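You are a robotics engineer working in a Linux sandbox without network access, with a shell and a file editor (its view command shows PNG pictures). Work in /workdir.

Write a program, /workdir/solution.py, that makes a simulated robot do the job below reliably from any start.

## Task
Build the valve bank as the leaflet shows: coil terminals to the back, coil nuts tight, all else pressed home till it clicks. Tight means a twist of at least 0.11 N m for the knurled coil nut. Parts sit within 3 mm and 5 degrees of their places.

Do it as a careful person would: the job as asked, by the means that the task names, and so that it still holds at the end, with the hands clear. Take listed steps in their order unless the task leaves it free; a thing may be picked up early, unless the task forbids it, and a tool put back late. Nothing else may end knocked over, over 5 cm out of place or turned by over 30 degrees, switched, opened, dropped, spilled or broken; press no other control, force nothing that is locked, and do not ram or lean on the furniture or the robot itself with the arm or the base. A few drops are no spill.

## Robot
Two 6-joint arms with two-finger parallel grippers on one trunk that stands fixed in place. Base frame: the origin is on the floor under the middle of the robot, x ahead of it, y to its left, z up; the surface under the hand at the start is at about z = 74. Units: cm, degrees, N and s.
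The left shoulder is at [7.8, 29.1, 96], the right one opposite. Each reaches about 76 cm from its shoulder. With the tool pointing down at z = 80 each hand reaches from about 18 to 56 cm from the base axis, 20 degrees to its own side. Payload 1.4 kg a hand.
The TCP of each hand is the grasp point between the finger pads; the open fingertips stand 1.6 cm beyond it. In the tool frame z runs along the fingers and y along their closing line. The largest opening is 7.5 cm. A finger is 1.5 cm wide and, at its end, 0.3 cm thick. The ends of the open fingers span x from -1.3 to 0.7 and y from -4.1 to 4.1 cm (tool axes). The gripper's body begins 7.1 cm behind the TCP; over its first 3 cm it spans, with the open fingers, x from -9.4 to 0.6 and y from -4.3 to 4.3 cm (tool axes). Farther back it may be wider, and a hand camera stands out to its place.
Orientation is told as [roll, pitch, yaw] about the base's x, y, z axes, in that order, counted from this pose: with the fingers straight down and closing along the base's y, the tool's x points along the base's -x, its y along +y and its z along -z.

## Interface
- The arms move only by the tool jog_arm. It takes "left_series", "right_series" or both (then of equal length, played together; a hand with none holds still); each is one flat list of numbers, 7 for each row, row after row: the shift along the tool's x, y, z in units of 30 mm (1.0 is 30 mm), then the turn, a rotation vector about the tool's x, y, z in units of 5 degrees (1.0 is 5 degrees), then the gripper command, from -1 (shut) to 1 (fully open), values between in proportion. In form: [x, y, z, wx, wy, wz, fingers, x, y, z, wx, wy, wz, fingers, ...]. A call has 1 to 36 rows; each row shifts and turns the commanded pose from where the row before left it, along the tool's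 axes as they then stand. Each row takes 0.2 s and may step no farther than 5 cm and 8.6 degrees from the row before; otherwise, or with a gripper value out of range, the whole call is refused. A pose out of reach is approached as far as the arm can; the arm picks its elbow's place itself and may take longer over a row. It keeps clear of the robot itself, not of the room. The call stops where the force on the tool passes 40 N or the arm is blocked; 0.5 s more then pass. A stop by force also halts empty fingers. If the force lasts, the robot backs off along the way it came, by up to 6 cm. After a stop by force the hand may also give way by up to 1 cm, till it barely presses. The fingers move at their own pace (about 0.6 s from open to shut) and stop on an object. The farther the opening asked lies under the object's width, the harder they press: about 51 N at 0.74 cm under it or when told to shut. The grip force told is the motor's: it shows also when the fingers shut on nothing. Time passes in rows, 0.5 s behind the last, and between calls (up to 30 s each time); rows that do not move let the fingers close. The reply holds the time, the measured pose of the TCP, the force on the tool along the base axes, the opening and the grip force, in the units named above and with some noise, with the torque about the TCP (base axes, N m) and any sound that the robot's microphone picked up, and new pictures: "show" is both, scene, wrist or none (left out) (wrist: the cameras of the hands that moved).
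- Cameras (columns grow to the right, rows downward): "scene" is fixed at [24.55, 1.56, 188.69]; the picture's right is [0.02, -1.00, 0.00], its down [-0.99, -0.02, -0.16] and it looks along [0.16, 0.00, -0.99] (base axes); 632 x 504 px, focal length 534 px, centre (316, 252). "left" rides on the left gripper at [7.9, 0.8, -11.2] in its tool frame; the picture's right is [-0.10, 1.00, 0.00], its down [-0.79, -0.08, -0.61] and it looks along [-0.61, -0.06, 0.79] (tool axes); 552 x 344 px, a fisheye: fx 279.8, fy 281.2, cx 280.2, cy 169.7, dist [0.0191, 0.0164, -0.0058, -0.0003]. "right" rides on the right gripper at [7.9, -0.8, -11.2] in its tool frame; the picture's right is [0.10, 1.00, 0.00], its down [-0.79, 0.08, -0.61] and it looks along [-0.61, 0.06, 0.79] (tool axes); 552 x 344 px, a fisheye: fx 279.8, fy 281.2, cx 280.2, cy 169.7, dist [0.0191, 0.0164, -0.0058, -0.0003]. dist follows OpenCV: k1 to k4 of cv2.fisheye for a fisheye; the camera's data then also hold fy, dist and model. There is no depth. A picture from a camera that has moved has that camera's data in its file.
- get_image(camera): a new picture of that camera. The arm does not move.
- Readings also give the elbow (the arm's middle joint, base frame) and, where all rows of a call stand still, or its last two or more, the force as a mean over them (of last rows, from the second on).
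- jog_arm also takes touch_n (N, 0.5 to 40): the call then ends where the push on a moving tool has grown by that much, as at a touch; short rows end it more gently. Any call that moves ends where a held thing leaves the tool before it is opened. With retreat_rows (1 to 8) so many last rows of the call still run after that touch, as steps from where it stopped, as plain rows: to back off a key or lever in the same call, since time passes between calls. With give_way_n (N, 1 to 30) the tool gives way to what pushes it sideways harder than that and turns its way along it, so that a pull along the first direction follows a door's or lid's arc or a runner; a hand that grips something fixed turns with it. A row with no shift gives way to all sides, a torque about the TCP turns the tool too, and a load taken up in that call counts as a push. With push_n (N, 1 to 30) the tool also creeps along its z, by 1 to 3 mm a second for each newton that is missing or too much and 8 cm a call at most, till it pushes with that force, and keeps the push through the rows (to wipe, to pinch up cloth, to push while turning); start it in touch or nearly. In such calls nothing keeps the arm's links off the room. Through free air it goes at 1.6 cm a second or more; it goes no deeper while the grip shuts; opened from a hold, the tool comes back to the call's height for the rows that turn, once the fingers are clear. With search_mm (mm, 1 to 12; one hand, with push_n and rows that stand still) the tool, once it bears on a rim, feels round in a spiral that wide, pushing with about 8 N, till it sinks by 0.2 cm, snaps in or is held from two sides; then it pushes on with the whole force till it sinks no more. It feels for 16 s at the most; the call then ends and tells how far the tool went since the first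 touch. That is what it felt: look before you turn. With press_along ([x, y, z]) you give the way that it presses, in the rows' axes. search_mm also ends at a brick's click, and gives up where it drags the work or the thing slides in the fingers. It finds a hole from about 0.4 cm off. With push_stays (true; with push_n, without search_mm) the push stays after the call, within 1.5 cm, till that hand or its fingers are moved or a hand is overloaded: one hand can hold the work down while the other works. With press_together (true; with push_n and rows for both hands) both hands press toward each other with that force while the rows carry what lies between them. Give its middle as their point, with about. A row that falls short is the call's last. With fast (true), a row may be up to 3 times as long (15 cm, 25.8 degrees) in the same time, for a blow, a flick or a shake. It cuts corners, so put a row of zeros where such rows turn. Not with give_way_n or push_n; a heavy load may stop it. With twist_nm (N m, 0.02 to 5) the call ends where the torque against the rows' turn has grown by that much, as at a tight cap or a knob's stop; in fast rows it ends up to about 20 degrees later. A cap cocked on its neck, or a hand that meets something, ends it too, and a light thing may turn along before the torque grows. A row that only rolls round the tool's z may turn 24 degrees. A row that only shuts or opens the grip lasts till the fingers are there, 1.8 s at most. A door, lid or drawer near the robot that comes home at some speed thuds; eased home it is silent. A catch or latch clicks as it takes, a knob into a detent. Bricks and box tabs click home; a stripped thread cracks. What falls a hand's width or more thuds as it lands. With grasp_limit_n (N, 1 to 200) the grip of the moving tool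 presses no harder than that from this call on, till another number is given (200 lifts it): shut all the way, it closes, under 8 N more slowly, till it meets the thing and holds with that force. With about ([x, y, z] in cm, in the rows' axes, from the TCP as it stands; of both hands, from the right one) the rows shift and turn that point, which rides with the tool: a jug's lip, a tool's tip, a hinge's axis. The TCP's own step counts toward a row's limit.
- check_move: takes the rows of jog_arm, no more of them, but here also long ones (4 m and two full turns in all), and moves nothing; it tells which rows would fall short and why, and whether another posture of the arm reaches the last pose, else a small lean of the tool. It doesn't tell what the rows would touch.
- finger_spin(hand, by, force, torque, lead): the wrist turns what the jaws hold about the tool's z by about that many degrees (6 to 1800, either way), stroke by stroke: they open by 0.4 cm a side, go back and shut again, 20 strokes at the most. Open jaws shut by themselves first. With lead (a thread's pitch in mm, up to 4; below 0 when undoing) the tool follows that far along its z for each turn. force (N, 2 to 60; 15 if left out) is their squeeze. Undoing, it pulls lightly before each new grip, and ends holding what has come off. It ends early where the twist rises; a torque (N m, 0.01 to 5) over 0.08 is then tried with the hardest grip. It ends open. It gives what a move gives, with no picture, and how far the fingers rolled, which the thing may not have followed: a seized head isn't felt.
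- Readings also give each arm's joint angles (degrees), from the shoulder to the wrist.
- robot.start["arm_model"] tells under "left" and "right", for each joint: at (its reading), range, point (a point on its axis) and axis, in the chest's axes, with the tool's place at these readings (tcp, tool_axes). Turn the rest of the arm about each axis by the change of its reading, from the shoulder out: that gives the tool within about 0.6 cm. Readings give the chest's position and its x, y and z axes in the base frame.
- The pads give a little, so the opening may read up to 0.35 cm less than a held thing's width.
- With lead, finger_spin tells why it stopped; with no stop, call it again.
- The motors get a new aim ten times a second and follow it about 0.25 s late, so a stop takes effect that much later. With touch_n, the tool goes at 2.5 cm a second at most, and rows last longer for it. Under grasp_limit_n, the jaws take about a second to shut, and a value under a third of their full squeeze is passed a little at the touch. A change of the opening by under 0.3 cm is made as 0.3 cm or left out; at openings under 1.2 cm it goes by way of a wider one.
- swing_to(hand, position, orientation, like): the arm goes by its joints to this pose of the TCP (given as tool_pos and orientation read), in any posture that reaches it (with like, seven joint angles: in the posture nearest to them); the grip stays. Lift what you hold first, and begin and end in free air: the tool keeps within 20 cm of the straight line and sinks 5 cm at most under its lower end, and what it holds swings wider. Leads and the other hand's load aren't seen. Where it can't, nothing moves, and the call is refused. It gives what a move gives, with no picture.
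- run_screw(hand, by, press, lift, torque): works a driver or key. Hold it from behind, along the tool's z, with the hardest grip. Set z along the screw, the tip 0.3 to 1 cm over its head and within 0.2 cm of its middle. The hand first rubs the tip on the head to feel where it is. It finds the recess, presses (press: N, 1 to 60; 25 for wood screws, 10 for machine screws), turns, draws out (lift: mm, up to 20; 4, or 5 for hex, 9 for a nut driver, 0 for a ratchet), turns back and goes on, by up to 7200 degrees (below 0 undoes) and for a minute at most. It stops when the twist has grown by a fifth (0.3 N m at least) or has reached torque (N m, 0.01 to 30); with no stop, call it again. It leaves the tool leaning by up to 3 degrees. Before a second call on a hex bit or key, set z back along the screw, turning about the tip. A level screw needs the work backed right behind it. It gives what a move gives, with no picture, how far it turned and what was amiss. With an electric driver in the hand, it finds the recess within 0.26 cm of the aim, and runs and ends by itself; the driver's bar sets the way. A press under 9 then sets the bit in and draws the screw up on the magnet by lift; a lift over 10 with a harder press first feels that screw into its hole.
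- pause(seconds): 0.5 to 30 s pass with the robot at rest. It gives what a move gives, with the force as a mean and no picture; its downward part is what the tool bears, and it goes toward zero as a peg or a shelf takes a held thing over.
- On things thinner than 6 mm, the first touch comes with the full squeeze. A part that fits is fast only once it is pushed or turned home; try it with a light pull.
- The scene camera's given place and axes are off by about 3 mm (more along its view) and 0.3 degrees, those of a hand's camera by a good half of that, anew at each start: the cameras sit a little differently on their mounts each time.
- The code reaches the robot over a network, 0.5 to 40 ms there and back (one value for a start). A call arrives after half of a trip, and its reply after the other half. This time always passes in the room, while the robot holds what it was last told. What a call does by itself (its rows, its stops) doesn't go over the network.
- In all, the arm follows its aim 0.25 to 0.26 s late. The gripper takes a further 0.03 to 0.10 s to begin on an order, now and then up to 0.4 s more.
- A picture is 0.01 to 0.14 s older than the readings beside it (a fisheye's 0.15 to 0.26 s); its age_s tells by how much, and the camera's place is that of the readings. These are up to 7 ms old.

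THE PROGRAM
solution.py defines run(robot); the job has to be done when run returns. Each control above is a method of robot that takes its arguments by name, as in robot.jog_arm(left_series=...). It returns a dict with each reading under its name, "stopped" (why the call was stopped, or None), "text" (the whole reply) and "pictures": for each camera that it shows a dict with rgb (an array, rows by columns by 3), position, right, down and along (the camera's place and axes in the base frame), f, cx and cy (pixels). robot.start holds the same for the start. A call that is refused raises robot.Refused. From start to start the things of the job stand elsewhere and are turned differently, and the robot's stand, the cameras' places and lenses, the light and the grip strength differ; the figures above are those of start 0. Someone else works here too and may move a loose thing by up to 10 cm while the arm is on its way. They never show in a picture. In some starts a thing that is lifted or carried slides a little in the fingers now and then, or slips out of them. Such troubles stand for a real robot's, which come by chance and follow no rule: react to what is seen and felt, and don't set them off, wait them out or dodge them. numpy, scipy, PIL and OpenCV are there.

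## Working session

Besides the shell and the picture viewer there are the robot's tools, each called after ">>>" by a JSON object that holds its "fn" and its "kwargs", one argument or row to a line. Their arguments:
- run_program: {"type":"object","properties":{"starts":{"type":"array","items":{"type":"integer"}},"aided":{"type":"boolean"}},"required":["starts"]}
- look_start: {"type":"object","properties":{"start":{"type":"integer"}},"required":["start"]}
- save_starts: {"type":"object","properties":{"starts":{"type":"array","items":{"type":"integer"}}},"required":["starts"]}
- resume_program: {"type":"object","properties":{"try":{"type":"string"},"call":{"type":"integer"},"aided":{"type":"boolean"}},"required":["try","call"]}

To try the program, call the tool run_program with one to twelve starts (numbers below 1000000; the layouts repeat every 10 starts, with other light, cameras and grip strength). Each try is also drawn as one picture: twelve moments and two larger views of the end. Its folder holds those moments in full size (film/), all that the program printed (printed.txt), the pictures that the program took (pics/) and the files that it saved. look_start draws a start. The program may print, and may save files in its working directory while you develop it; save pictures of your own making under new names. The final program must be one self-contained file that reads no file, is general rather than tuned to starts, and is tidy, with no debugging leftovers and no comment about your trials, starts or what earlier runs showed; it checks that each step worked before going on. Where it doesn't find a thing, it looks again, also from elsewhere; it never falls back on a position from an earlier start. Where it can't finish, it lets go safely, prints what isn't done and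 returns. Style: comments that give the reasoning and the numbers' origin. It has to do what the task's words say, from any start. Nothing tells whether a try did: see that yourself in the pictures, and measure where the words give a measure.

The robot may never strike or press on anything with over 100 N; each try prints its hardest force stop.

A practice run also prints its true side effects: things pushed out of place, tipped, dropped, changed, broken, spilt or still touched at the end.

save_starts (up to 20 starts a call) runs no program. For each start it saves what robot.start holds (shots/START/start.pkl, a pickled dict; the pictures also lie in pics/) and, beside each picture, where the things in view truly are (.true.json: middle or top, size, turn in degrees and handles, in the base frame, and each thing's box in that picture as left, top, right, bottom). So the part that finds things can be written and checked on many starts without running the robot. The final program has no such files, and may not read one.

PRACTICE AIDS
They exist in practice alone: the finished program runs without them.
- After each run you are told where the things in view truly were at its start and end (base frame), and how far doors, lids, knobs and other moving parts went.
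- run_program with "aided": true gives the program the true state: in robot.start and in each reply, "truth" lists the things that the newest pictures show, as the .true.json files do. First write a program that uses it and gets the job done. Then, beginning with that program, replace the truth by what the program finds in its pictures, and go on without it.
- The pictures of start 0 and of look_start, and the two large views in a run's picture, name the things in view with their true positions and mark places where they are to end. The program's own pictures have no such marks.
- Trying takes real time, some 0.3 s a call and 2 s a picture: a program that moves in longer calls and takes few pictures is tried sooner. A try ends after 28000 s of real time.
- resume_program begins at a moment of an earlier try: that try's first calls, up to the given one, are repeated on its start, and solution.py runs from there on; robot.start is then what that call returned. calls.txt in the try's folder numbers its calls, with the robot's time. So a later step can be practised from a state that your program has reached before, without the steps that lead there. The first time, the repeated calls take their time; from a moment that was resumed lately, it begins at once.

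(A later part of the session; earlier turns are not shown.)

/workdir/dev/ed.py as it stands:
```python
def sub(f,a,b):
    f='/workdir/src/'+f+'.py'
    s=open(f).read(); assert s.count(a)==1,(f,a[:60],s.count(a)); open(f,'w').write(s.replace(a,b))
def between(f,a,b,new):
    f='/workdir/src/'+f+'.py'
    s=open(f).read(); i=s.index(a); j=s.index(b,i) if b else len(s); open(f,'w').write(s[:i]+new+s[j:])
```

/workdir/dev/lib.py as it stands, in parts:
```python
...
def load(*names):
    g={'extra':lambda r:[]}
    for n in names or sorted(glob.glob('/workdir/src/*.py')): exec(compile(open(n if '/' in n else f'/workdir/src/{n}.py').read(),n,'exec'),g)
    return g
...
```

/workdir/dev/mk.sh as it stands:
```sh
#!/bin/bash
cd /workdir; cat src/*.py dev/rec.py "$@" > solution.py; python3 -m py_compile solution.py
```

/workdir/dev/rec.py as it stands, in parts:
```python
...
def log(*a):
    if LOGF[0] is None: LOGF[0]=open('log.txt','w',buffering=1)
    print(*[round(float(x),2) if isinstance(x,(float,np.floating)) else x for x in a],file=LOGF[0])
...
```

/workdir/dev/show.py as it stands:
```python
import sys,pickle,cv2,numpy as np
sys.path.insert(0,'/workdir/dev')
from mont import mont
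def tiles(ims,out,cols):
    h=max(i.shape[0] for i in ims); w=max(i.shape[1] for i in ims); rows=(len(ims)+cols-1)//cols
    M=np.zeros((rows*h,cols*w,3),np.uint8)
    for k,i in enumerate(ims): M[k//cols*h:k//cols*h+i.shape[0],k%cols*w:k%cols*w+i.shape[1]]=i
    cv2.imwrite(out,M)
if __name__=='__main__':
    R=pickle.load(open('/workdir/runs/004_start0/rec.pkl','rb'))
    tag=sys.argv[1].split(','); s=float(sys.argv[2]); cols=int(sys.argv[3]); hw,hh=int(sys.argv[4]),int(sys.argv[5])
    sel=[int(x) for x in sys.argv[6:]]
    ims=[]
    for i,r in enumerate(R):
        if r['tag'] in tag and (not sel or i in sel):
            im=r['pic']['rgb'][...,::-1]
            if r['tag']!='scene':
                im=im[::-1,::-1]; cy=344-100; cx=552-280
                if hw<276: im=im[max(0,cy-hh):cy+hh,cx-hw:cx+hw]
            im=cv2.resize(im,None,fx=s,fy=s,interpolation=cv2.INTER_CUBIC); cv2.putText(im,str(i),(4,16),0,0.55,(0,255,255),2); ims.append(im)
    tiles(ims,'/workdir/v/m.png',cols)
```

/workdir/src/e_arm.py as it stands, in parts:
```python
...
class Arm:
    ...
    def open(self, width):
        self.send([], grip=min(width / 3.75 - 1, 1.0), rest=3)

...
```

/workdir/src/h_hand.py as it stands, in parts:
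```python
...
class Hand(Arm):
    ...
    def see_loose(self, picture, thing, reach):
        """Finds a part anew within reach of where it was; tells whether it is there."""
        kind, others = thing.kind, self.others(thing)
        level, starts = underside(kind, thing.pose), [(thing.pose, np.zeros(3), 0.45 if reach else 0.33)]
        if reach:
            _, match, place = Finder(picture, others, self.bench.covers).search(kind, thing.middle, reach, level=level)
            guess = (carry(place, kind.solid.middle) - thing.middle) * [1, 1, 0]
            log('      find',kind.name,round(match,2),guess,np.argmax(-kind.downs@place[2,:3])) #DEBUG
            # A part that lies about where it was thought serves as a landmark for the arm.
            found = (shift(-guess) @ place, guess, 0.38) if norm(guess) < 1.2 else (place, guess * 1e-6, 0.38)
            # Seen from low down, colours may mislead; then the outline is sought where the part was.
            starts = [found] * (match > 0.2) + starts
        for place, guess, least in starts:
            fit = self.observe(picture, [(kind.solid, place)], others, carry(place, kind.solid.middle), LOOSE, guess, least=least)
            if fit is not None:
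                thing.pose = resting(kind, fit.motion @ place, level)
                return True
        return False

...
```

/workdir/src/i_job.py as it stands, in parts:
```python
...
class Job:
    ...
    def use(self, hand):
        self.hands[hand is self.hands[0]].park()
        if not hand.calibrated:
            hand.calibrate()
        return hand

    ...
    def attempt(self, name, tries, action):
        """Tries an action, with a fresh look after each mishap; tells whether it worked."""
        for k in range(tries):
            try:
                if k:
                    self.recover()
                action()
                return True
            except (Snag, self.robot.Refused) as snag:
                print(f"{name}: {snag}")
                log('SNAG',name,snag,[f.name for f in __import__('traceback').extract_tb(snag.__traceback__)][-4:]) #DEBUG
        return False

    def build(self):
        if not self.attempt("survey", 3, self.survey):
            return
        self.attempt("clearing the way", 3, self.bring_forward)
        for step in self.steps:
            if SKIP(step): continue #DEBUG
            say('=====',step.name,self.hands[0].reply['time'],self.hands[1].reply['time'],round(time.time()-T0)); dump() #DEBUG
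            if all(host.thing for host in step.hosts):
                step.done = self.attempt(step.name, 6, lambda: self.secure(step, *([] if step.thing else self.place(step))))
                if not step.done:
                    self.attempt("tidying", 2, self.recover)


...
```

```bash
cd /workdir && cat > /tmp/e.py <<'E'
from ed import *
sub('h_hand',"starts = [found] * (match > 0.2) + starts","starts = [found] + starts if match > 0.2 else starts")
sub('i_job',"except (Snag, self.robot.Refused) as snag:","except (Snag, self.robot.Refused, ValueError, IndexError) as snag:")
sub('i_job',"log('SNAG',name,snag,[f.name for","log('SNAG',name,repr(snag),[f.name for")
E
PYTHONPATH=dev python3 /tmp/e.py; dev/mk.sh; grep -n -B12 SNAG runs/021_start2/log.txt | cut -c1-220 | tail -40; grep -E 'later|early|blocker|drag' runs/021_start*/log.txt | cut -c1-200
```

```text
29-   later silencer [ 60.96 -20.83  74.88] 7.98
30-== early silencer [ 60.96 -20.83  74.88]
31-   pick silencer R [ 60.96 -20.83  74.88] lean 30.0 yaw -53.06 w 1.78 $ 2.17 24.86 False False
32-    look 1  40.5
33-      obs 1 8.0 reach 14 share 0.6 301 [ 0.06  0.03 -0.07  0.06 -0.03 -0.03]
34-      obs 1 20.7 reach 44 share 0.88 908 [-1.12 -1.17 -1.51 -2.41  5.11 -2.96]
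35-    look 2  46.7
36-      obs 1 8.0 reach 5 share 0.54 300 [-0.    0.01 -0.01  0.04 -0.   -0.01]
37-      obs 1 20.7 reach 11 share 0.82 798 [ 0.17  0.18  0.05  0.02  0.67 -0.04]
38-    look 3  55.5
39-      obs 1 8.0 reach 5 share 0.57 299 [ 0.01 -0.   -0.01 -0.02 -0.03 -0.01]
40-      obs 1 20.7 reach 9 share 0.91 1003 [ 0.28 -0.08  0.16 -0.18 -0.07 -0.1 ]
41:SNAG clearing the way out of reach ['bring_forward', 'fetch', 'approach', 'raised']
runs/021_start2/log.txt:   later orange valve [67.76 24.93 75.1 ] 3.2
runs/021_start2/log.txt:   later gauge [ 56.15 -27.9   75.51] 2.23
runs/021_start2/log.txt:   later plate [52.03 45.81 74.9 ] 1.2
runs/021_start2/log.txt:   later coil [55.41 22.28 75.27] 0.4
runs/021_start2/log.txt:   later coil [49.35 20.57 75.27] 0.11
runs/021_start2/log.txt:   later coil [62.12 11.61 75.27] 0.95
runs/021_start2/log.txt:   later coil [61.33 33.35 75.26] 0.84
runs/021_start2/log.txt:   later silencer [ 60.96 -20.83  74.88] 7.98
runs/021_start2/log.txt:== early silencer [ 60.96 -20.83  74.88]
runs/021_start2/log.txt:   later orange valve [67.7  24.82 75.1 ] 3.2
runs/021_start2/log.txt:   later gauge [ 56.16 -27.89  75.51] 3.12
runs/021_start2/log.txt:   later plate [52.03 45.81 74.9 ] 1.2
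runs/021_start2/log.txt:   later coil [55.41 22.28 75.27] 0.4
runs/021_start2/log.txt:   later coil [49.35 20.57 75.27] 0.11
runs/021_start2/log.txt:   later coil [62.12 11.62 75.27] 0.95
runs/021_start2/log.txt:   later coil [61.33 33.35 75.26] 0.84
runs/021_start2/log.txt:   later silencer [ 60.96 -20.84  74.88] 6.93
runs/021_start2/log.txt:   later nipple [61.68 -7.1  74.87] inf
runs/021_start2/log.txt:== early nipple [61.68 -7.1  74.87]
runs/021_start3/log.txt:   later green valve [61.08 51.84 75.1 ] 3.2
runs/021_start3/log.txt:   later gauge [ 50.16 -48.53  76.09] 0.0
runs/021_start3/log.txt:   later plate [54.69 36.6  74.9 ] 1.2
runs/021_start3/log.txt:   later coil [57.99 10.51 75.27] inf
runs/021_start3/log.txt:== early coil [57.99 10.51 75.27]
runs/021_start7/log.txt:   later yellow valve [72.45 10.39 75.1 ] 7.78
runs/021_start7/log.txt:   later plate [ 60.96 -18.3   74.9 ] 7.01
runs/021_start7/log.txt:== early plate [ 60.96 -18.3   74.9 ]
runs/021_start8/log.txt:   later blue valve [63.56 20.39 75.1 ] 2.65
runs/021_start8/log.txt:   later gauge [ 57.9  -33.43  76.09] 0.11
runs/021_start8/log.txt:   later plate [68.35  6.68 74.9 ] inf
runs/021_start8/log.txt:== early plate [68.35  6.68 74.9 ]
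runs/021_start8/log.txt:== drag plate [68.35  6.68 74.9 ] [-10.39  -6.     0.  ] 18.67 [np.float64(0.8111111111111109), np.float64(inf)]
runs/021_start8/log.txt:    look 1 drag 42.7
runs/021_start8/log.txt:    look 2 drag 49.2
runs/021_start8/log.txt:    look 3 drag 57.6
runs/021_start8/log.txt:    look 4 drag 63.8
```

```bash
cd /workdir && cat > /tmp/e.py <<'E'
from ed import *
sub('i_job','''        self.attempt("clearing the way", 3, self.bring_forward)
''','''        # Plans count on each arm's true reach, so both are calibrated first.
        for hand in self.hands[::-1]:
            self.attempt("calibration", 2, lambda: self.use(hand))
        self.attempt("clearing the way", 3, self.bring_forward)
''')
E
PYTHONPATH=dev python3 /tmp/e.py; dev/mk.sh
```

```text
(no output)
```

>>> {"fn": "run_program", "kwargs": {
  "starts": [2,3,8,7],
  "aided": true
}}

```text
start 2: the program ran to its end; ended at 3100 s after 1932 calls; force stops 1, the hardest at 40 N; side effects: none; picture: runs/022_start2/film.png
truly, at the start (base frame, cm): plug-on coil middle [61.8, 33.8, 75.3], turned -115.0 degrees; plug-on coil middle [49.8, 21.0, 75.3], turned -103.0 degrees; plug-on coil middle [55.8, 22.7, 75.3], turned -123.0 degrees; plug-on coil middle [62.6, 12.0, 75.3], turned -96.0 degrees; blue bank valve middle [42.7, 27.9, 77.0], turned -103.0 degrees; green bank valve middle [43.3, 36.5, 75.1], turned -28.0 degrees; yellow bank valve middle [32.4, 14.9, 75.1], turned -135.0 degrees; orange bank valve middle [68.2, 25.3, 75.1], turned -15.0 degrees; knurled coil nut middle [30.7, -38.7, 74.6], turned -94.0 degrees; knurled coil nut middle [57.0, -12.5, 74.6], turned 35.0 degrees; knurled coil nut middle [48.6, -52.8, 74.6], turned -153.0 degrees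; knurled coil nut middle [36.7, -27.1, 74.6], turned -111.0 degrees; blanking plate middle [52.5, 46.4, 74.9], turned 150.0 degrees; port stopper middle [62.4, -41.4, 74.6], turned 57.0 degrees; port stopper middle [58.9, -26.3, 74.6], turned -145.0 degrees; push-in gauge middle [56.5, -27.5, 75.5], turned 102.0 degrees
truly, at the end (base frame, cm): plug-on coil middle [51.6, -11.8, 81.7], turned -91.0 degrees; plug-on coil middle [51.5, -2.2, 81.8], turned -90.0 degrees; plug-on coil middle [51.6, -7.1, 81.7], turned -91.0 degrees; plug-on coil middle [51.6, 2.7, 81.7], turned -89.0 degrees; blue bank valve middle [48.5, 2.7, 80.7], turned -90.0 degrees; green bank valve middle [48.5, -2.2, 80.7], turned -90.0 degrees; yellow bank valve middle [48.5, -7.0, 80.6], turned -91.0 degrees; orange bank valve middle [48.5, -11.8, 80.6], turned -90.0 degrees; knurled coil nut middle [50.9, -7.0, 83.6], turned -67.0 degrees; knurled coil nut middle [50.9, 2.8, 83.6], turned 71.0 degrees; knurled coil nut middle [50.9, -11.8, 83.6], turned 38.0 degrees; knurled coil nut middle [50.8, -2.2, 83.7], turned -48.0 degrees; blanking plate middle [48.5, -16.6, 78.5], turned -90.0 degrees; port stopper middle [45.8, -11.8, 80.8], turned -163.0 degrees; port stopper middle [45.8, -7.0, 80.8], turned -147.0 degrees; push-in gauge middle [50.5, 8.0, 78.3], turned 158.0 degrees
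coil on the blue valve: the part is not where it was
The valve bank is built.

start 3: the program ran to its end; ended at 3067 s after 2000 calls; force stops 0; side effects: none; picture: runs/022_start3/film.png
truly, at the start (base frame, cm): plug-on coil middle [43.8, 31.4, 75.3], turned -115.0 degrees; plug-on coil middle [48.0, 38.1, 75.3], turned -102.0 degrees; plug-on coil middle [62.0, 27.4, 75.3], turned -85.0 degrees; plug-on coil middle [58.2, 9.8, 75.3], turned -110.0 degrees; blue bank valve middle [46.3, 25.1, 77.0], turned -60.0 degrees; green bank valve middle [61.3, 51.4, 75.1], turned -179.0 degrees; yellow bank valve middle [33.3, -9.5, 75.1], turned 46.0 degrees; orange bank valve middle [30.5, 33.4, 75.1], turned -114.0 degrees; knurled coil nut middle [63.2, -10.5, 74.6], turned 164.0 degrees; knurled coil nut middle [36.0, -22.0, 74.6], turned 32.0 degrees; knurled coil nut middle [69.1, -34.2, 74.6], turned -28.0 degrees; knurled coil nut middle [46.8, -36.1, 74.6], turned 163.0 degrees; blanking plate middle [55.0, 36.1, 74.9], turned 151.0 degrees; port stopper middle [65.2, -19.1, 74.6], turned -42.0 degrees; port stopper middle [35.8, -36.3, 74.6], turned 145.0 degrees; push-in gauge middle [50.4, -49.3, 76.1], turned 176.0 degrees
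truly, at the end (base frame, cm): plug-on coil middle [51.6, -2.0, 81.7], turned -92.0 degrees; plug-on coil middle [51.6, -6.8, 81.8], turned -90.0 degrees; plug-on coil middle [51.5, 2.8, 81.7], turned -89.0 degrees; plug-on coil middle [51.6, 7.6, 81.7], turned -90.0 degrees; blue bank valve middle [48.5, 7.6, 80.7], turned -90.0 degrees; green bank valve middle [48.5, 2.8, 80.7], turned -90.0 degrees; yellow bank valve middle [48.5, -2.0, 80.6], turned -90.0 degrees; orange bank valve middle [48.5, -6.8, 80.7], turned -90.0 degrees; knurled coil nut middle [50.9, 7.7, 83.6], turned -127.0 degrees; knurled coil nut middle [50.9, 2.8, 83.6], turned 62.0 degrees; knurled coil nut middle [50.9, -6.8, 83.6], turned 47.0 degrees; knurled coil nut middle [50.9, -2.0, 83.6], turned -93.0 degrees; blanking plate middle [48.5, -11.6, 78.5], turned -90.0 degrees; port stopper middle [45.8, -2.0, 80.8], turned -167.0 degrees; port stopper middle [45.8, -6.8, 80.8], turned -97.0 degrees; push-in gauge middle [50.5, 13.0, 78.3], turned 177.0 degrees
back silencer: the part is not where it was
The valve bank is built.

start 8: the program ran to its end; ended at 3374 s after 1888 calls; force stops 0; side effects: none; picture: runs/022_start8/film.png
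truly, at the start (base frame, cm): plug-on coil middle [44.2, 21.0, 75.3], turned 136.0 degrees; plug-on coil middle [49.8, 13.5, 75.3], turned 78.0 degrees; plug-on coil middle [61.6, 12.0, 75.3], turned -91.0 degrees; plug-on coil middle [57.8, 7.3, 75.3], turned -83.0 degrees; blue bank valve middle [64.1, 21.0, 75.1], turned -26.0 degrees; green bank valve middle [45.8, 34.8, 75.1], turned 166.0 degrees; yellow bank valve middle [30.7, -6.7, 75.1], turned -76.0 degrees; orange bank valve middle [29.0, 29.4, 75.1], turned -15.0 degrees; knurled coil nut middle [39.0, -17.9, 74.6], turned 80.0 degrees; knurled coil nut middle [39.6, -64.1, 74.6], turned 138.0 degrees; knurled coil nut middle [40.0, -28.2, 74.6], turned -110.0 degrees; knurled coil nut middle [70.7, -55.9, 74.6], turned -69.0 degrees; blanking plate middle [68.9, 7.2, 74.9], turned 176.0 degrees; port stopper middle [55.1, -63.4, 74.6], turned -9.0 degrees; port stopper middle [63.6, -55.7, 74.6], turned -21.0 degrees; push-in gauge middle [58.3, -33.3, 76.1], turned 57.0 degrees
truly, at the end (base frame, cm): plug-on coil middle [51.6, -21.9, 81.7], turned -90.0 degrees; plug-on coil middle [51.6, -12.2, 81.7], turned -90.0 degrees; plug-on coil middle [51.6, -17.0, 81.7], turned -90.0 degrees; plug-on coil middle [51.6, -7.4, 81.7], turned -90.0 degrees; blue bank valve middle [48.5, -7.4, 80.6], turned -90.0 degrees; green bank valve middle [48.5, -12.2, 80.6], turned -90.0 degrees; yellow bank valve middle [48.5, -17.0, 80.6], turned -90.0 degrees; orange bank valve middle [48.5, -21.8, 80.6], turned -90.0 degrees; knurled coil nut middle [50.9, -7.4, 83.6], turned -142.0 degrees; knurled coil nut middle [50.9, -17.0, 83.6], turned -21.0 degrees; knurled coil nut middle [50.9, -12.2, 83.6],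 turned -10.0 degrees; knurled coil nut middle [69.6, -55.8, 75.1], turned -96.0 degrees; blanking plate middle [48.5, -26.6, 78.5], turned -90.0 degrees; port stopper middle [45.8, -21.8, 80.8], turned -95.0 degrees; port stopper middle [45.8, -17.0, 80.8], turned 132.0 degrees; push-in gauge middle [50.5, -2.0, 78.3], turned -129.0 degrees
clearing the way: no hand can take it
clearing the way: no hand can take it
clearing the way: no hand can take it
blue valve: the part slipped out of the fingers
blue valve: the part slipped out of the fingers
blue valve: the part slipped out of the fingers
nut on the orange valve: the part is not where it was
nut on the orange valve: the part is not where it was
nut on the orange valve: the part is not where it was
nut on the orange valve: the part is not where it was
nut on the orange valve: the part is not where it was
nut on the orange valve: the part is not where it was
gauge: the part slipped out of the fingers
Not done: nut on the orange valve

start 7: the program ran to its end; ended at 3609 s after 2168 calls; force stops 0; side effects: none; picture: runs/022_start7/film.png
truly, at the start (base frame, cm): plug-on coil middle [66.7, 18.8, 75.3], turned -96.0 degrees; plug-on coil middle [64.9, 12.3, 75.3], turned -94.0 degrees; plug-on coil middle [52.3, 15.1, 75.3], turned -108.0 degrees; plug-on coil middle [60.4, -5.4, 75.3], turned -53.0 degrees; blue bank valve middle [38.1, 9.2, 77.0], turned -67.0 degrees; green bank valve middle [45.8, 32.3, 75.1], turned 88.0 degrees; yellow bank valve middle [73.0, 10.4, 75.1], turned 22.0 degrees; orange bank valve middle [75.8, 24.8, 75.1], turned 165.0 degrees; knurled coil nut middle [44.9, -38.5, 74.6], turned 45.0 degrees; knurled coil nut middle [57.5, -36.1, 74.6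], turned -45.0 degrees; knurled coil nut middle [33.0, -54.9, 74.6], turned 104.0 degrees; knurled coil nut middle [38.9, -38.7, 74.6], turned -142.0 degrees; blanking plate middle [61.5, -18.4, 74.9], turned -63.0 degrees; port stopper middle [64.2, -41.4, 74.6], turned -115.0 degrees; port stopper middle [69.4, -57.6, 74.6], turned -12.0 degrees; push-in gauge middle [41.6, -31.8, 76.1], turned -174.0 degrees
truly, at the end (base frame, cm): plug-on coil middle [36.1, 0.3, 75.1], turned -154.0 degrees; plug-on coil middle [51.5, -17.0, 81.7], turned -90.0 degrees; plug-on coil middle [51.6, -12.2, 81.7], turned -92.0 degrees; plug-on coil middle [51.6, -7.5, 81.7], turned -90.0 degrees; blue bank valve middle [48.5, -7.4, 80.6], turned -90.0 degrees; green bank valve middle [48.5, -12.2, 80.6], turned -90.0 degrees; yellow bank valve middle [48.5, -17.0, 80.6], turned -90.0 degrees; orange bank valve middle [48.5, -21.8, 80.6], turned -90.0 degrees; knurled coil nut middle [50.9, -12.2, 83.6], turned -74.0 degrees; knurled coil nut middle [50.9, -7.4, 83.6], turned 79.0 degrees; knurled coil nut middle [33.0, -54.9, 74.6], turned 104.0 degrees; knurled coil nut middle [50.9, -17.0, 83.6], turned 20.0 degrees; blanking plate middle [48.5, -26.6, 78.5], turned -90.0 degrees; port stopper middle [45.8, -17.0, 80.8], turned 160.0 degrees; port stopper middle [45.8, -21.8, 80.8], turned -75.0 degrees; push-in gauge middle [50.5, -2.0, 78.3], turned -129.0 degrees
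green valve: the part slipped out of the fingers
orange valve: the fingers missed the part
orange valve: a finger has landed on something
orange valve: a finger has landed on something
orange valve: the fingers missed the part
coil on the green valve: the part does not find its seat
coil on the orange valve: the part slipped out of the fingers
coil on the orange valve: the part is not where it was
coil on the orange valve: the part or its seat is not in sight
coil on the orange valve: the part or its seat is not in sight
coil on the orange valve: the part is not where it was
coil on the orange valve: no hand can take it
back silencer: the part is not on its seat
gauge: the part slipped out of the fingers
Not done: coil on the orange valve, nut on the orange valve
```

View /workdir/runs/022_start2/film.png

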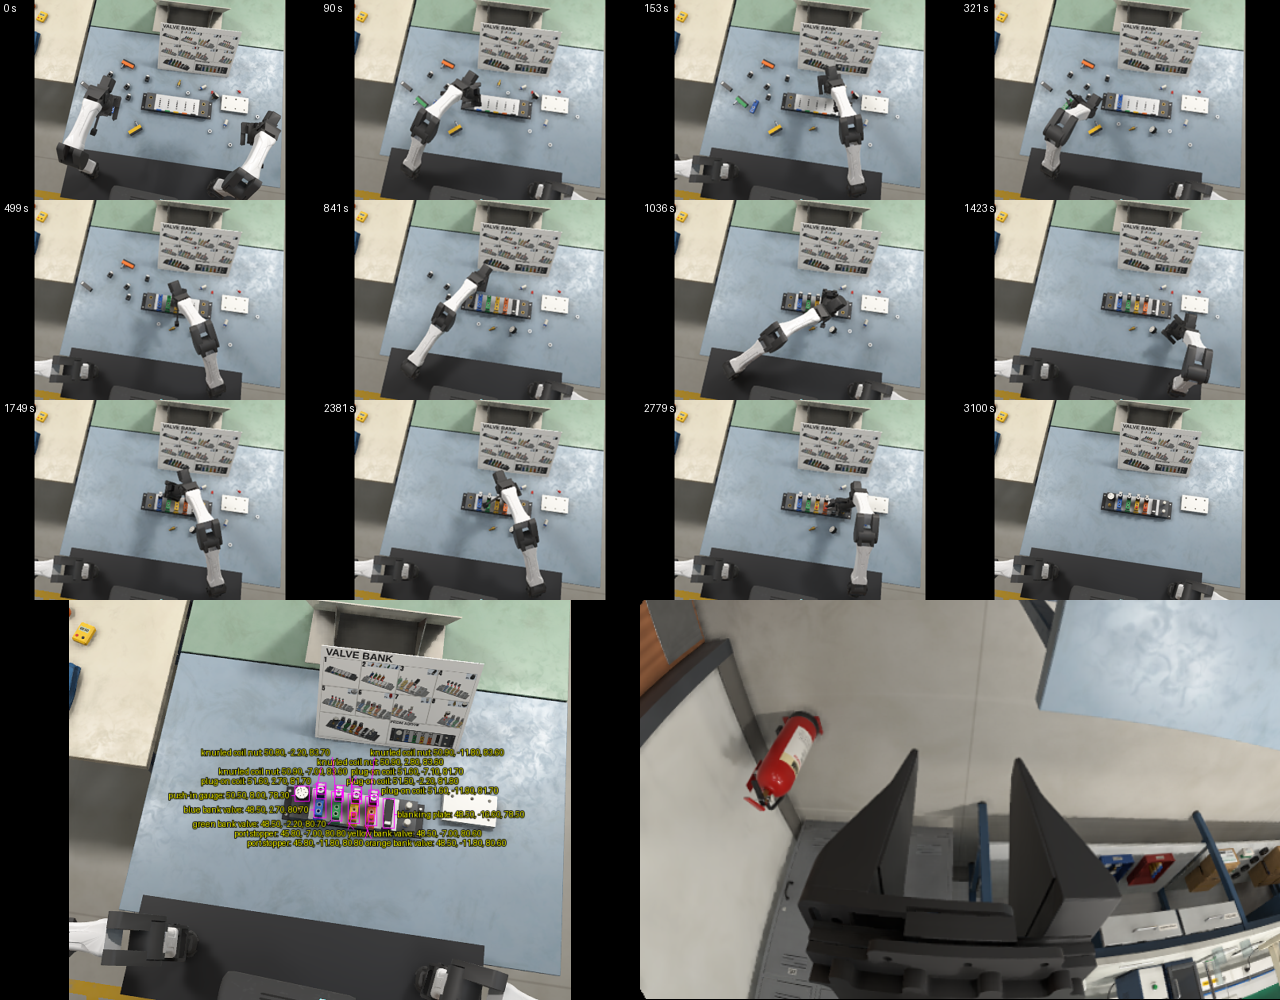

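```bash
cd /workdir; cat dev/lg.sh; for s in 8 7; do echo "#### $s"; grep -E 'SNAG|^==|^   pick|dragged|drag \[' runs/022_start$s/log.txt | cut -c1-190 | awk '!/^   pick/ || ++n<0' ; done
```

```text
#!/bin/bash
# lg.sh RUN 'from' 'to' [grep -v pattern]
sed -n "/===== $2/,/===== ${3:-zzz}/p" /workdir/runs/$1/log.txt | grep -v "${4:-poise\|pulse\|obs \|held \|look \|found \|fitted\|press [0-9]}" | sed 's/; the commanded pose is now the measured one//; s/  */ /g' | cut -c1-${W:-190}
#### 8
== early plate [68.35  6.68 74.9 ]
SNAG clearing the way Snag('no hand can take it') ['attempt', 'bring_forward', 'make_way']
== early plate [68.35  6.68 74.9 ]
SNAG clearing the way Snag('no hand can take it') ['attempt', 'bring_forward', 'make_way']
== early plate [68.35  6.68 74.9 ]
SNAG clearing the way Snag('no hand can take it') ['attempt', 'bring_forward', 'make_way']
===== blue valve 99.9 55.9 117
SNAG blue valve Snag('the part slipped out of the fingers') ['fetch', 'set_down', 'travel', 'check_load']
== blocker coil [49.43 13.03 75.26]
== blocker coil [57.39  6.76 75.26]
SNAG blue valve Snag('the part slipped out of the fingers') ['fetch', 'set_down', 'travel', 'check_load']
== blocker coil [49.43 13.04 75.26]
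== blocker coil [55.62  7.53 75.26]
SNAG blue valve Snag('the part slipped out of the fingers') ['fetch', 'set_down', 'travel', 'check_load']
== blocker coil [49.43 13.03 75.26]
== drag blue valve [51.35 13.66 75.1 ] [3.46 2.   0.  ] 2.4 [np.float64(0.027777777777777755), np.float64(0.9111756584735744)]
    drag [3.46 2.   0.  ] [-0.27 -0.13 -0.36  0.97 -0.15 -0.33] [-6.2, 2.9, 4.1]
    dragged [ 1.7   0.8  -0.52 -0.29  3.23 -1.16] [-9.5, 0.6, 4.9]
===== green valve 486.1 556.4 399
===== yellow valve 655.1 729.8 503
===== orange valve 799.2 882.1 585
===== plate 950.7 1058.0 690
===== coil on the blue valve 1138.3 1186.1 749
===== coil on the green valve 1138.3 1238.4 775
===== coil on the yellow valve 1293.8 1345.0 827
===== coil on the orange valve 1405.8 1455.0 882
===== nut on the blue valve 1511.9 1559.9 935
===== nut on the green valve 1511.9 1923.8 1099
===== nut on the yellow valve 1511.9 2229.8 1249
===== nut on the orange valve 1511.9 2539.6 1412
== drag nut [ 70.28 -55.93  74.61] [-6.   10.39  0.  ] 6.83 [np.float64(inf), np.float64(5.394523484545111)]
    drag [-6.   10.39  0.  ] [-0.21  0.3  -0.59  0.2   0.08  0.24] [-8.3, 2.9, 3.7]
    dragged [-6.85  9.49 -1.68 -0.28  1.68 -1.65] [4.7, -2.5, -2.2]
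== drag nut [ 48.38 -10.19  78.11] [-8.  0.  0.] 3.6 [np.float64(2.0000000000000004), np.float64(1.6944444444444446)]
SNAG nut on the orange valve Snag('the part is not where it was') ['place', 'make_way', 'drag', 'drag']
== drag nut [ 48.84 -10.18  78.11] [-8.  0.  0.] 4.01 [np.float64(2.0000000000000004), np.float64(2.0000000000000004)]
SNAG nut on the orange valve Snag('the part is not where it was') ['place', 'make_way', 'drag', 'drag']
== drag nut [ 48.38 -10.19  78.11] [-8.  0.  0.] 3.6 [np.float64(2.0000000000000004), np.float64(1.6944444444444446)]
SNAG nut on the orange valve Snag('the part is not where it was') ['place', 'make_way', 'drag', 'drag']
== drag nut [ 48.38 -10.19  78.11] [-8.  0.  0.] 3.6 [np.float64(2.0000000000000004), np.float64(1.6944444444444446)]
SNAG nut on the orange valve Snag('the part is not where it was') ['place', 'make_way', 'drag', 'drag']
== drag nut [ 48.68 -10.19  78.11] [-8.  0.  0.] 3.71 [np.float64(2.0000000000000004), np.float64(1.6944444444444446)]
SNAG nut on the orange valve Snag('the part is not where it was') ['place', 'make_way', 'drag', 'drag']
== drag nut [ 48.38 -10.19  78.11] [-8.  0.  0.] 3.6 [np.float64(2.0000000000000004), np.float64(1.6944444444444446)]
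SNAG nut on the orange valve Snag('the part is not where it was') ['place', 'make_way', 'drag', 'drag']
===== stopper in the yellow valve 2648.5 2759.8 1552
===== stopper in the orange valve 2648.5 2858.0 1598
===== back silencer 2648.5 2909.2 1626
===== front silencer 2648.5 3019.3 1683
===== gauge 2648.5 3098.9 1724
SNAG gauge Snag('the part slipped out of the fingers') ['insert', 'offer', 'travel', 'check_load']
===== nipple 3271.1 3215.3 1807
#### 7
== early plate [ 60.96 -18.3   74.9 ]
== early coil [59.92 -5.34 75.27]
== early stopper [ 68.98 -57.42  74.63]
== drag stopper [ 68.98 -57.42  74.63] [-3.46  2.    0.  ] 5.63 [np.float64(inf), np.float64(0.7211936844664975)]
    drag [-3.46  2.    0.  ] [-0.08  0.22 -0.53 -0.99  0.19 -0.55] [-5.5, 2.3, 2.5]
    dragged [-3.19  1.57 -0.33 -2.01 -1.62 -0.98] [5.3, -2.9, 0.3]
===== blue valve 96.6 241.6 147
===== green valve 96.6 307.3 179
SNAG green valve Snag('the part slipped out of the fingers') ['fetch', 'set_down', 'travel', 'check_load']
===== yellow valve 427.5 485.6 289
===== orange valve 560.9 611.4 364
SNAG orange valve Snag('the fingers missed the part') ['<lambda>', 'place', 'fetch', 'grasp']
SNAG orange valve Snag('a finger has landed on something') ['<lambda>', 'place', 'fetch', 'grasp']
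SNAG orange valve Snag('a finger has landed on something') ['<lambda>', 'place', 'fetch', 'grasp']
SNAG orange valve Snag('the fingers missed the part') ['<lambda>', 'place', 'fetch', 'grasp']
===== plate 1065.8 1122.9 651
===== coil on the blue valve 1065.8 1174.8 678
===== coil on the green valve 1065.8 1219.0 703
SNAG coil on the green valve Snag('the part does not find its seat') ['attempt', '<lambda>', 'place', 'insert']
===== coil on the yellow valve 1536.3 1228.3 895
===== coil on the orange valve 1594.1 1645.9 950
SNAG coil on the orange valve Snag('the part slipped out of the fingers') ['insert', 'offer', 'travel', 'check_load']
SNAG coil on the orange valve Snag('the part is not where it was') ['<lambda>', 'place', 'fetch', 'grasp']
SNAG coil on the orange valve Snag('the part or its seat is not in sight') ['<lambda>', 'place', 'insert', 'offer']
SNAG coil on the orange valve Snag('the part or its seat is not in sight') ['<lambda>', 'place', 'insert', 'offer']
SNAG coil on the orange valve Snag('the part is not where it was') ['<lambda>', 'place', 'fetch', 'approach']
SNAG coil on the orange valve Snag('no hand can take it') ['attempt', '<lambda>', 'place', 'make_way']
===== nut on the blue valve 1705.9 1952.7 1151
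===== nut on the green valve 1705.9 2302.3 1315
===== nut on the yellow valve 1705.9 2619.6 1473
===== nut on the orange valve 1705.9 2919.1 1611
===== stopper in the yellow valve 1705.9 2919.1 1612
===== stopper in the orange valve 1705.9 3012.9 1661
===== back silencer 1705.9 3068.4 1689
SNAG back silencer Snag('the part is not on its seat') ['attempt', '<lambda>', 'secure']
===== front silencer 1705.9 3320.2 1821
===== gauge 1705.9 3367.0 1846
SNAG gauge Snag('the part slipped out of the fingers') ['insert', 'offer', 'travel', 'check_load']
===== nipple 3513.9 3457.2 1918
```

```bash
cd /workdir && W=200 dev/lg.sh 022_start8 'blue valve' 'green valve' 'poise\|pulse\|obs \|found \|fitted\|press [0-9]\|lower\|later' | head -120
```

```text
===== blue valve 99.9 55.9 117
 pick blue valve L [63.56 20.39 75.1 ] lean 40.0 yaw -32.01 w 0.78 $ 1.0 22.99 False False
 look 9 pick blue valve 159.3
 find blue valve 1.95 [-0.41 0.82 -0. ] 1
 pick blue valve L [63.66 20.72 75.1 ] lean 40.0 yaw -31.82 w 0.78 $ 1.0 22.99 False False
 look 10 pick blue valve 163.3
 touch True 0.28 0.03
 grasp blue valve width 0.72 0.78 53.2 [ 0.1 -0. 0.2 -1.4 -0.27 -1.01]
 look 11 pick blue valve 174.6
 held 0 0.0 0.84 470 [-0.06 0.02 0.03 -0.67 0.52 0.35]
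 !! ['stopped in row 8 (left hand): the held thing left the tool']
SNAG blue valve Snag('the part slipped out of the fingers') ['fetch', 'set_down', 'travel', 'check_load']
 look 12 survey
 pick blue valve L [51.4 13.43 75.1 ] lean 10.0 yaw -47.81 w 2.8 $ 1.36 43.0 False False
 look 13 pick blue valve 220.5
 find blue valve 2.33 [ 0. 0.41 -0. ] 2
== blocker coil [49.43 13.03 75.26]
== blocker coil [57.39 6.76 75.26]
 pick coil L [57.39 6.76 75.26] lean 20.0 yaw 3.5 w 2.14 $ 0.7 17.39 False False
 look 14 pick coil 231.0
 find coil 4.15 [-0.26 0.26 -0. ] 0
 pick coil L [57.32 6.97 75.26] lean 20.0 yaw 7.21 w 2.14 $ 0.72 17.41 False False
 look 15 pick coil 233.8
 touch False 0.38 0.33
 grasp coil width 2.16 2.14 52.8 [ 0.01 -0.08 0.04 1.05 -0.05 -0.02]
 look 16 pick coil 249.1
 held 0 0.0 0.66 233 [ 0.13 0.03 0.04 0. 0.98 -0.09]
 !! ['stopped in row 9 (left hand): the held thing left the tool']
SNAG blue valve Snag('the part slipped out of the fingers') ['fetch', 'set_down', 'travel', 'check_load']
 look 17 survey
 pick blue valve L [51.4 13.43 75.1 ] lean 10.0 yaw -47.8 w 2.8 $ 1.31 42.95 False False
 look 18 pick blue valve 294.9
 find blue valve 2.36 [ 0. 0.41 -0. ] 2
== blocker coil [49.43 13.04 75.26]
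== blocker coil [55.62 7.53 75.26]
 pick coil L [55.62 7.53 75.26] lean 20.0 yaw 22.57 w 2.14 $ 0.24 16.86 False False
 look 19 pick coil 306.1
 find coil 4.18 [-0.26 0. -0. ] 0
 pick coil L [55.58 7.6 75.26] lean 20.0 yaw 23.13 w 2.14 $ 0.24 16.86 False False
 look 20 pick coil 309.2
 touch False 0.38 0.21
 grasp coil width 2.16 2.14 53.2 [ 0.2 -0.08 0.17 0.63 -0.63 -0.17]
 look 21 pick coil 323.6
 held 0 0.0 0.63 224 [ 0.06 0.08 -0.04 -0.69 1.05 0.07]
 !! ['stopped in row 7 (left hand): the held thing left the tool']
SNAG blue valve Snag('the part slipped out of the fingers') ['fetch', 'set_down', 'travel', 'check_load']
 look 22 survey
 pick blue valve L [51.4 13.43 75.1 ] lean 10.0 yaw -47.8 w 2.8 $ 1.29 42.93 False False
 look 23 pick blue valve 367.7
 find blue valve 2.41 [ 0. 0. -0.] 2
== blocker coil [49.43 13.03 75.26]
== drag blue valve [51.35 13.66 75.1 ] [3.46 2. 0. ] 2.4 [np.float64(0.027777777777777755), np.float64(0.9111756584735744)]
 look 24 drag 377.7
 find blue valve 2.78 [0. 0. 0.] 2
 look 25 drag 382.5
 drag [3.46 2. 0. ] [-0.27 -0.13 -0.36 0.97 -0.15 -0.33] [-6.2, 2.9, 4.1]
 dragged [ 1.7 0.8 -0.52 -0.29 3.23 -1.16] [-9.5, 0.6, 4.9]
 look 26 survey
 pick blue valve L [51.8 13.59 75.1 ] lean 10.0 yaw -47.11 w 2.8 $ 0.46 42.14 False False
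 look 27 pick blue valve 435.9
 find blue valve 2.57 [ 0. 0. -0.] 2
 pick blue valve L [51.73 13.8 75.1 ] lean 30.0 yaw 41.88 w 0.78 $ 7.44 34.52 False False
 look 28 pick blue valve 444.9
 find blue valve 1.82 [0. 0. 0.] 2
 pick blue valve L [51.85 13.84 75.1 ] lean 30.0 yaw 42.07 w 0.78 $ 7.44 31.82 False False
 look 29 pick blue valve 448.5
 touch True 0.23 0.05
 grasp blue valve width 0.76 0.78 52.6 [ 0.12 -0.11 0.15 0.69 -0.8 -0.16]
 look 30 pick blue valve 457.0
 held 0 0.0 0.83 239 [ 0.05 -0.01 -0.04 -0.2 0.4 -0.25]
 look 31 put 469.6
 held 0 0.0 0.92 435 [ 0.04 -0. -0.03 -0.22 -0.08 0.04]
 !! ['the left forearm leant on something, up to 8 N']
 !! ['the left forearm leant on something, up to 8 N']
 !! ['the left forearm leant on something, up to 6 N']
 pick blue valve R [36.07 9.73 77. ] lean 10.0 yaw 151.13 w 2.2 $ 0.57 0.99 True False
 look 32 pick blue valve 498.1
 find blue valve 2.0 [0. 0.41 0. ] 0
 pick blue valve R [36.09 9.86 77. ] lean 10.0 yaw 151.63 w 2.2 $ 0.78 1.21 True False
 look 33 pick blue valve 501.2
 touch False 0.69 0.65
 grasp blue valve width 2.2 2.2 53.2 [ 0.09 0.06 0.01 0.34 -0.25 -0.04]
 look 34 pick blue valve 510.3
 held 0 0.0 0.69 665 [0.01 0. 0.11 0.62 1.1 0.03]
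 look 35 insert blue valve 521.7
 held 0 0.0 0.76 671 [-0.03 0.01 0.04 0.03 0.41 0.02]
 look 36 insert blue valve 526.4
 held 0 0.0 0.74 677 [-0.01 -0. 0. -0.02 0.03 -0.03]
 entry 1 [ 0.06 0.03 0.32 0.17 -0.24 0.06]
 !! ['the right tool went since the first touch: [-0.02, -0.06, -0.23]']
 search [ 0.06 -0.02 0.27] 547.6
 !! ['heard: snap']
 pressed blue valve True True [ 0.11 -0.04 0.38 1.48 -0.8 0.18]
 look 37 check blue valve 556.4
 off blue valve [ 0.03 -0.02 -0.04 1.25 0.67 0.21] [([48.5, -7.5, 80.6], -90.0, 1)]
===== green valve 486.1 556.4 399
```

```bash
cd /workdir && grep -c leant runs/0[12]*/log.txt | grep -v ':0'; grep -h '!!' runs/02[02]*/log.txt | sed 's/[-0-9.]\+/N/g' | sort | uniq -c | sort -rn | cut -c1-220 | head -30; cat dev/rv.py; cat dev/lib.py
```

```text
runs/022_start8/log.txt:3
     73    !! ['heard: snap']
     71    !! ['the right tool went since the first touch: [N, N, N]']
     42    !! ['stopped in row N (right hand): the torque grew by the amount asked; the commanded pose is now the measured one']
     21    !! ['the left tool went since the first touch: [N, N, N]']
     10    !! ['stopped in row N (left hand): the torque grew by the amount asked; the commanded pose is now the measured one']
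      9    !! ['stopped in row N (right hand): the arm was blocked; the commanded pose is now the measured one']
      8    !! ['stopped in row N (left hand): the held thing left the tool; the commanded pose is now the measured one']
      5    !! ['heard: snap', 'stopped in row N (right hand): the arm was blocked; the commanded pose is now the measured one']
      4    !! ['the right tool went since the first touch: [N, N, N]', 'stopped in row N (right hand): it sank and bears again, or is held from two sides; the commanded pose is now the measured one']
      3    !! ['the left forearm leant on something, up to N N']
      3    !! ['stopped in row N (right hand): the held thing left the tool; the commanded pose is now the measured one']
      2    !! ['the left tool went since the first touch: [N, N, N]', 'stopped in row N (left hand): it sank and bears again, or is held from two sides; the commanded pose is now the measured one']
      2    !! ['the left tool went since the first touch: [N, N, N]', 'heard: snap', 'stopped in row N (left hand): it sank and bears again, or is held from two sides; the commanded pose is now the measured one']
      2    !! ['stopped in row N (right hand): the force on the tool passed its limit at N N (the readings are from after the stop); the commanded pose is now the measured one']
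      2    !! ['stopped in row N (left hand): the arm was blocked; the commanded pose is now the measured one']
      2    !! ['heard: snap', 'stopped in row N (right hand): the arm was blocked (hand on something outside); the commanded pose is now the measured one']
      1    !! ['stopped in row N (right hand): the arm was blocked (hand on something outside); the commanded pose is now the measured one']
      1    !! ['stopped in row N (left hand): the force on the tool passed its limit at N N (the readings are from after the stop); the commanded pose is now the measured one']
      1    !! ['heard: snap', 'stopped in row N (left hand): the arm was blocked; the commanded pose is now the measured one']
      1    !! ['heard: snap', 'stopped in row N (left hand): the arm was blocked (hand on something outside); the commanded pose is now the measured one']
# view rec.pkl pictures: rv.py RUN scale cols [full] idx...
import sys,pickle,cv2,numpy as np,glob
sys.path.insert(0,'/workdir/dev')
from show import tiles
run=glob.glob('/workdir/runs/'+sys.argv[1]+'*')[0]
R=pickle.load(open(run+'/rec.pkl','rb')); s=float(sys.argv[2]); cols=int(sys.argv[3]); a=sys.argv[4:]
full='full' in a; plain='plain' in a; ims=[]
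for x in a:
    if x in('full','plain'): continue
    rr=x.split(':')
    for i in (range(int(rr[0]),int(rr[1])+1) if len(rr)>1 else [int(x)]):
        r=R[i]; rgb=r['pic']['rgb'] if not isinstance(r['pic']['rgb'],bytes) else cv2.imdecode(np.frombuffer(r['pic']['rgb'],np.uint8),1)
        im=cv2.resize(np.ascontiguousarray(rgb[...,::-1]),None,fx=s,fy=s,interpolation=cv2.INTER_CUBIC)
        for f in [] if plain else r['fits']:
            for p,g in zip(f['pixels'],f['matched']):
                u,v=np.rint((p+.5)*s-.5).astype(int); im[v:v+1+(s>2),u:u+1+(s>2)]=(0,255,0) if g>0.3 else (255,0,255)
        if r['side']!='scene':
            if not full: im=im[int(40*s):int(260*s),int(150*s):int(410*s)]
            im=np.ascontiguousarray(im[::-1,::-1])
        cv2.putText(im,f"{i} {r['tag']} {r['t']}",(4,14),0,0.45,(0,255,255),1); ims.append(im)
tiles(ims,'/workdir/v/m.png',cols)
import pickle,sys,os,glob
def load(*names):
    g={'extra':lambda r:[]}
    for n in names or sorted(glob.glob('/workdir/src/*.py')): exec(compile(open(n if '/' in n else f'/workdir/src/{n}.py').read(),n,'exec'),g)
    return g
class Fake:
    def __init__(s,n=0): s.start=pickle.load(open(f'/workdir/shots/{n}/start.pkl','rb'))
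```

```bash
cd /workdir && grep -n -B22 -A8 leant runs/022_start8/log.txt | cut -c1-200 | head -70; python3 dev/rv.py 022_start8 1.2 2 full 31 32; python3 - <<'E'
import pickle,numpy as np
np.set_printoptions(precision=2,suppress=True)
R=pickle.load(open('/workdir/runs/022_start8/rec.pkl','rb'))
for i in (30,31): print(R[i]['q'],R[i]['tool'])
E
```

```text
300-   pick blue valve L [51.73 13.8  75.1 ] lean 30.0 yaw 41.88 w 0.78 $ 7.44 34.52 False False
301-    look 28 pick blue valve 444.9
302-      find blue valve 1.82 [0. 0. 0.] 2
303-      obs 1 5.0 reach 19 share 0.85 184 [ 0.14  0.03 -0.05 -0.09  0.04 -2.94]
304-   pick blue valve L [51.85 13.84 75.1 ] lean 30.0 yaw 42.07 w 0.78 $ 7.44 31.82 False False
305-    look 29 pick blue valve 448.5
306-      obs 1 5.0 reach 19 share 0.81 169 [ 0.05  0.06  0.   -0.01  0.05  0.21]
307-      poise -0.05 [-0.15 -0.16  0.    0.3   0.12 -0.49] [-0.09 -0.06 -0.12  0.05 -0.01  0.02]
308-      pulse [ 0.19 -0.61  0.16] [ 0.09 -0.02  0.02  0.24 -0.6   0.19] [1.17 1.3  1.09 1.25 1.29 0.97]
309-      poise -0.11 [-0.02 -0.12  0.    0.66 -0.37 -0.29] [-0.09 -0.12 -0.15 -0.12 -0.01 -0.01]
310-      poise 0.29 [ 0.26 -0.26  0.    0.37 -0.96 -0.36] [-0.08  1.22 -0.23 -0.76 -0.01  0.07]
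311-      pulse [-0.81 -0.3   0.06] [ 0.02 -0.11 -0.01 -0.72 -0.24  0.07] [1.22 1.34 1.09 1.25 1.29 0.97]
312-      poise 0.4 [ 0.01 -0.07  0.    0.88 -0.47 -0.27] [-0.02 -0.05 -0.12 -0.15 -0.05  0.02]
313-      lower 1.44 1.7 [-0.03  0.85  0.05 -0.08  0.01  0.03] [-1.76  1.45]
314-      touch True 0.23 0.05
315-    grasp blue valve width 0.76 0.78 52.6 [ 0.12 -0.11  0.15  0.69 -0.8  -0.16]
316-    look 30 pick blue valve 457.0
317-      held 0 0.0 0.83 239 [ 0.05 -0.01 -0.04 -0.2   0.4  -0.25]
318-    look 31 put 469.6
319-      held 0 0.0 0.92 435 [ 0.04 -0.   -0.03 -0.22 -0.08  0.04]
320-      poise 1.95 [ 0.74 -1.32  0.   -4.2  -3.59 -0.94] [-0.09 -0.12 -0.14  0.14  0.07  0.  ]
321-      poise 0.32 [ 0.02  0.06  0.    1.64  0.1  -1.13] [-0.54  1.2  -1.01 -0.21  1.88 -0.53]
322:   !! ['the left forearm leant on something, up to 8 N']
323-      lower 1.32 2.7 [0.08 0.77 0.09 0.01 0.09 0.09] [-1.76  1.42]
324:   !! ['the left forearm leant on something, up to 8 N']
325:   !! ['the left forearm leant on something, up to 6 N']
326-   pick blue valve R [36.07  9.73 77.  ] lean 10.0 yaw 151.13 w 2.2 $ 0.57 0.99 True False
327-    look 32 pick blue valve 498.1
328-      find blue valve 2.0 [0.   0.41 0.  ] 0
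329-      obs 1 5.0 reach 31 share 0.72 220 [ 0.21  0.24  0.27  0.29 -0.03  1.63]
330-   pick blue valve R [36.09  9.86 77.  ] lean 10.0 yaw 151.63 w 2.2 $ 0.78 1.21 True False
331-    look 33 pick blue valve 501.2
332-      obs 1 5.0 reach 23 share 0.72 231 [ 0.03  0.    0.04  0.01  0.13 -0.01]
333-      poise 0.35 [ 0.09  0.    0.    0.02 -0.15  0.19] [-0.   -0.24  0.22 -0.21 -0.11 -0.07]
[-27.59  53.76  77.41  35.42  25.39 -68.7 ] [[-0.65 -0.67  0.36 51.25]
 [-0.59  0.74  0.33 10.3 ]
 [-0.48  0.   -0.87 75.77]
 [ 0.    0.    0.    1.  ]]
[-60.41  61.16  85.22  75.32  45.32  38.22] [[ 0.26  0.87  0.41 33.47]
 [ 0.42 -0.48  0.77 10.76]
 [ 0.87 -0.03 -0.49 81.91]
 [ 0.    0.    0.    1.  ]]
```

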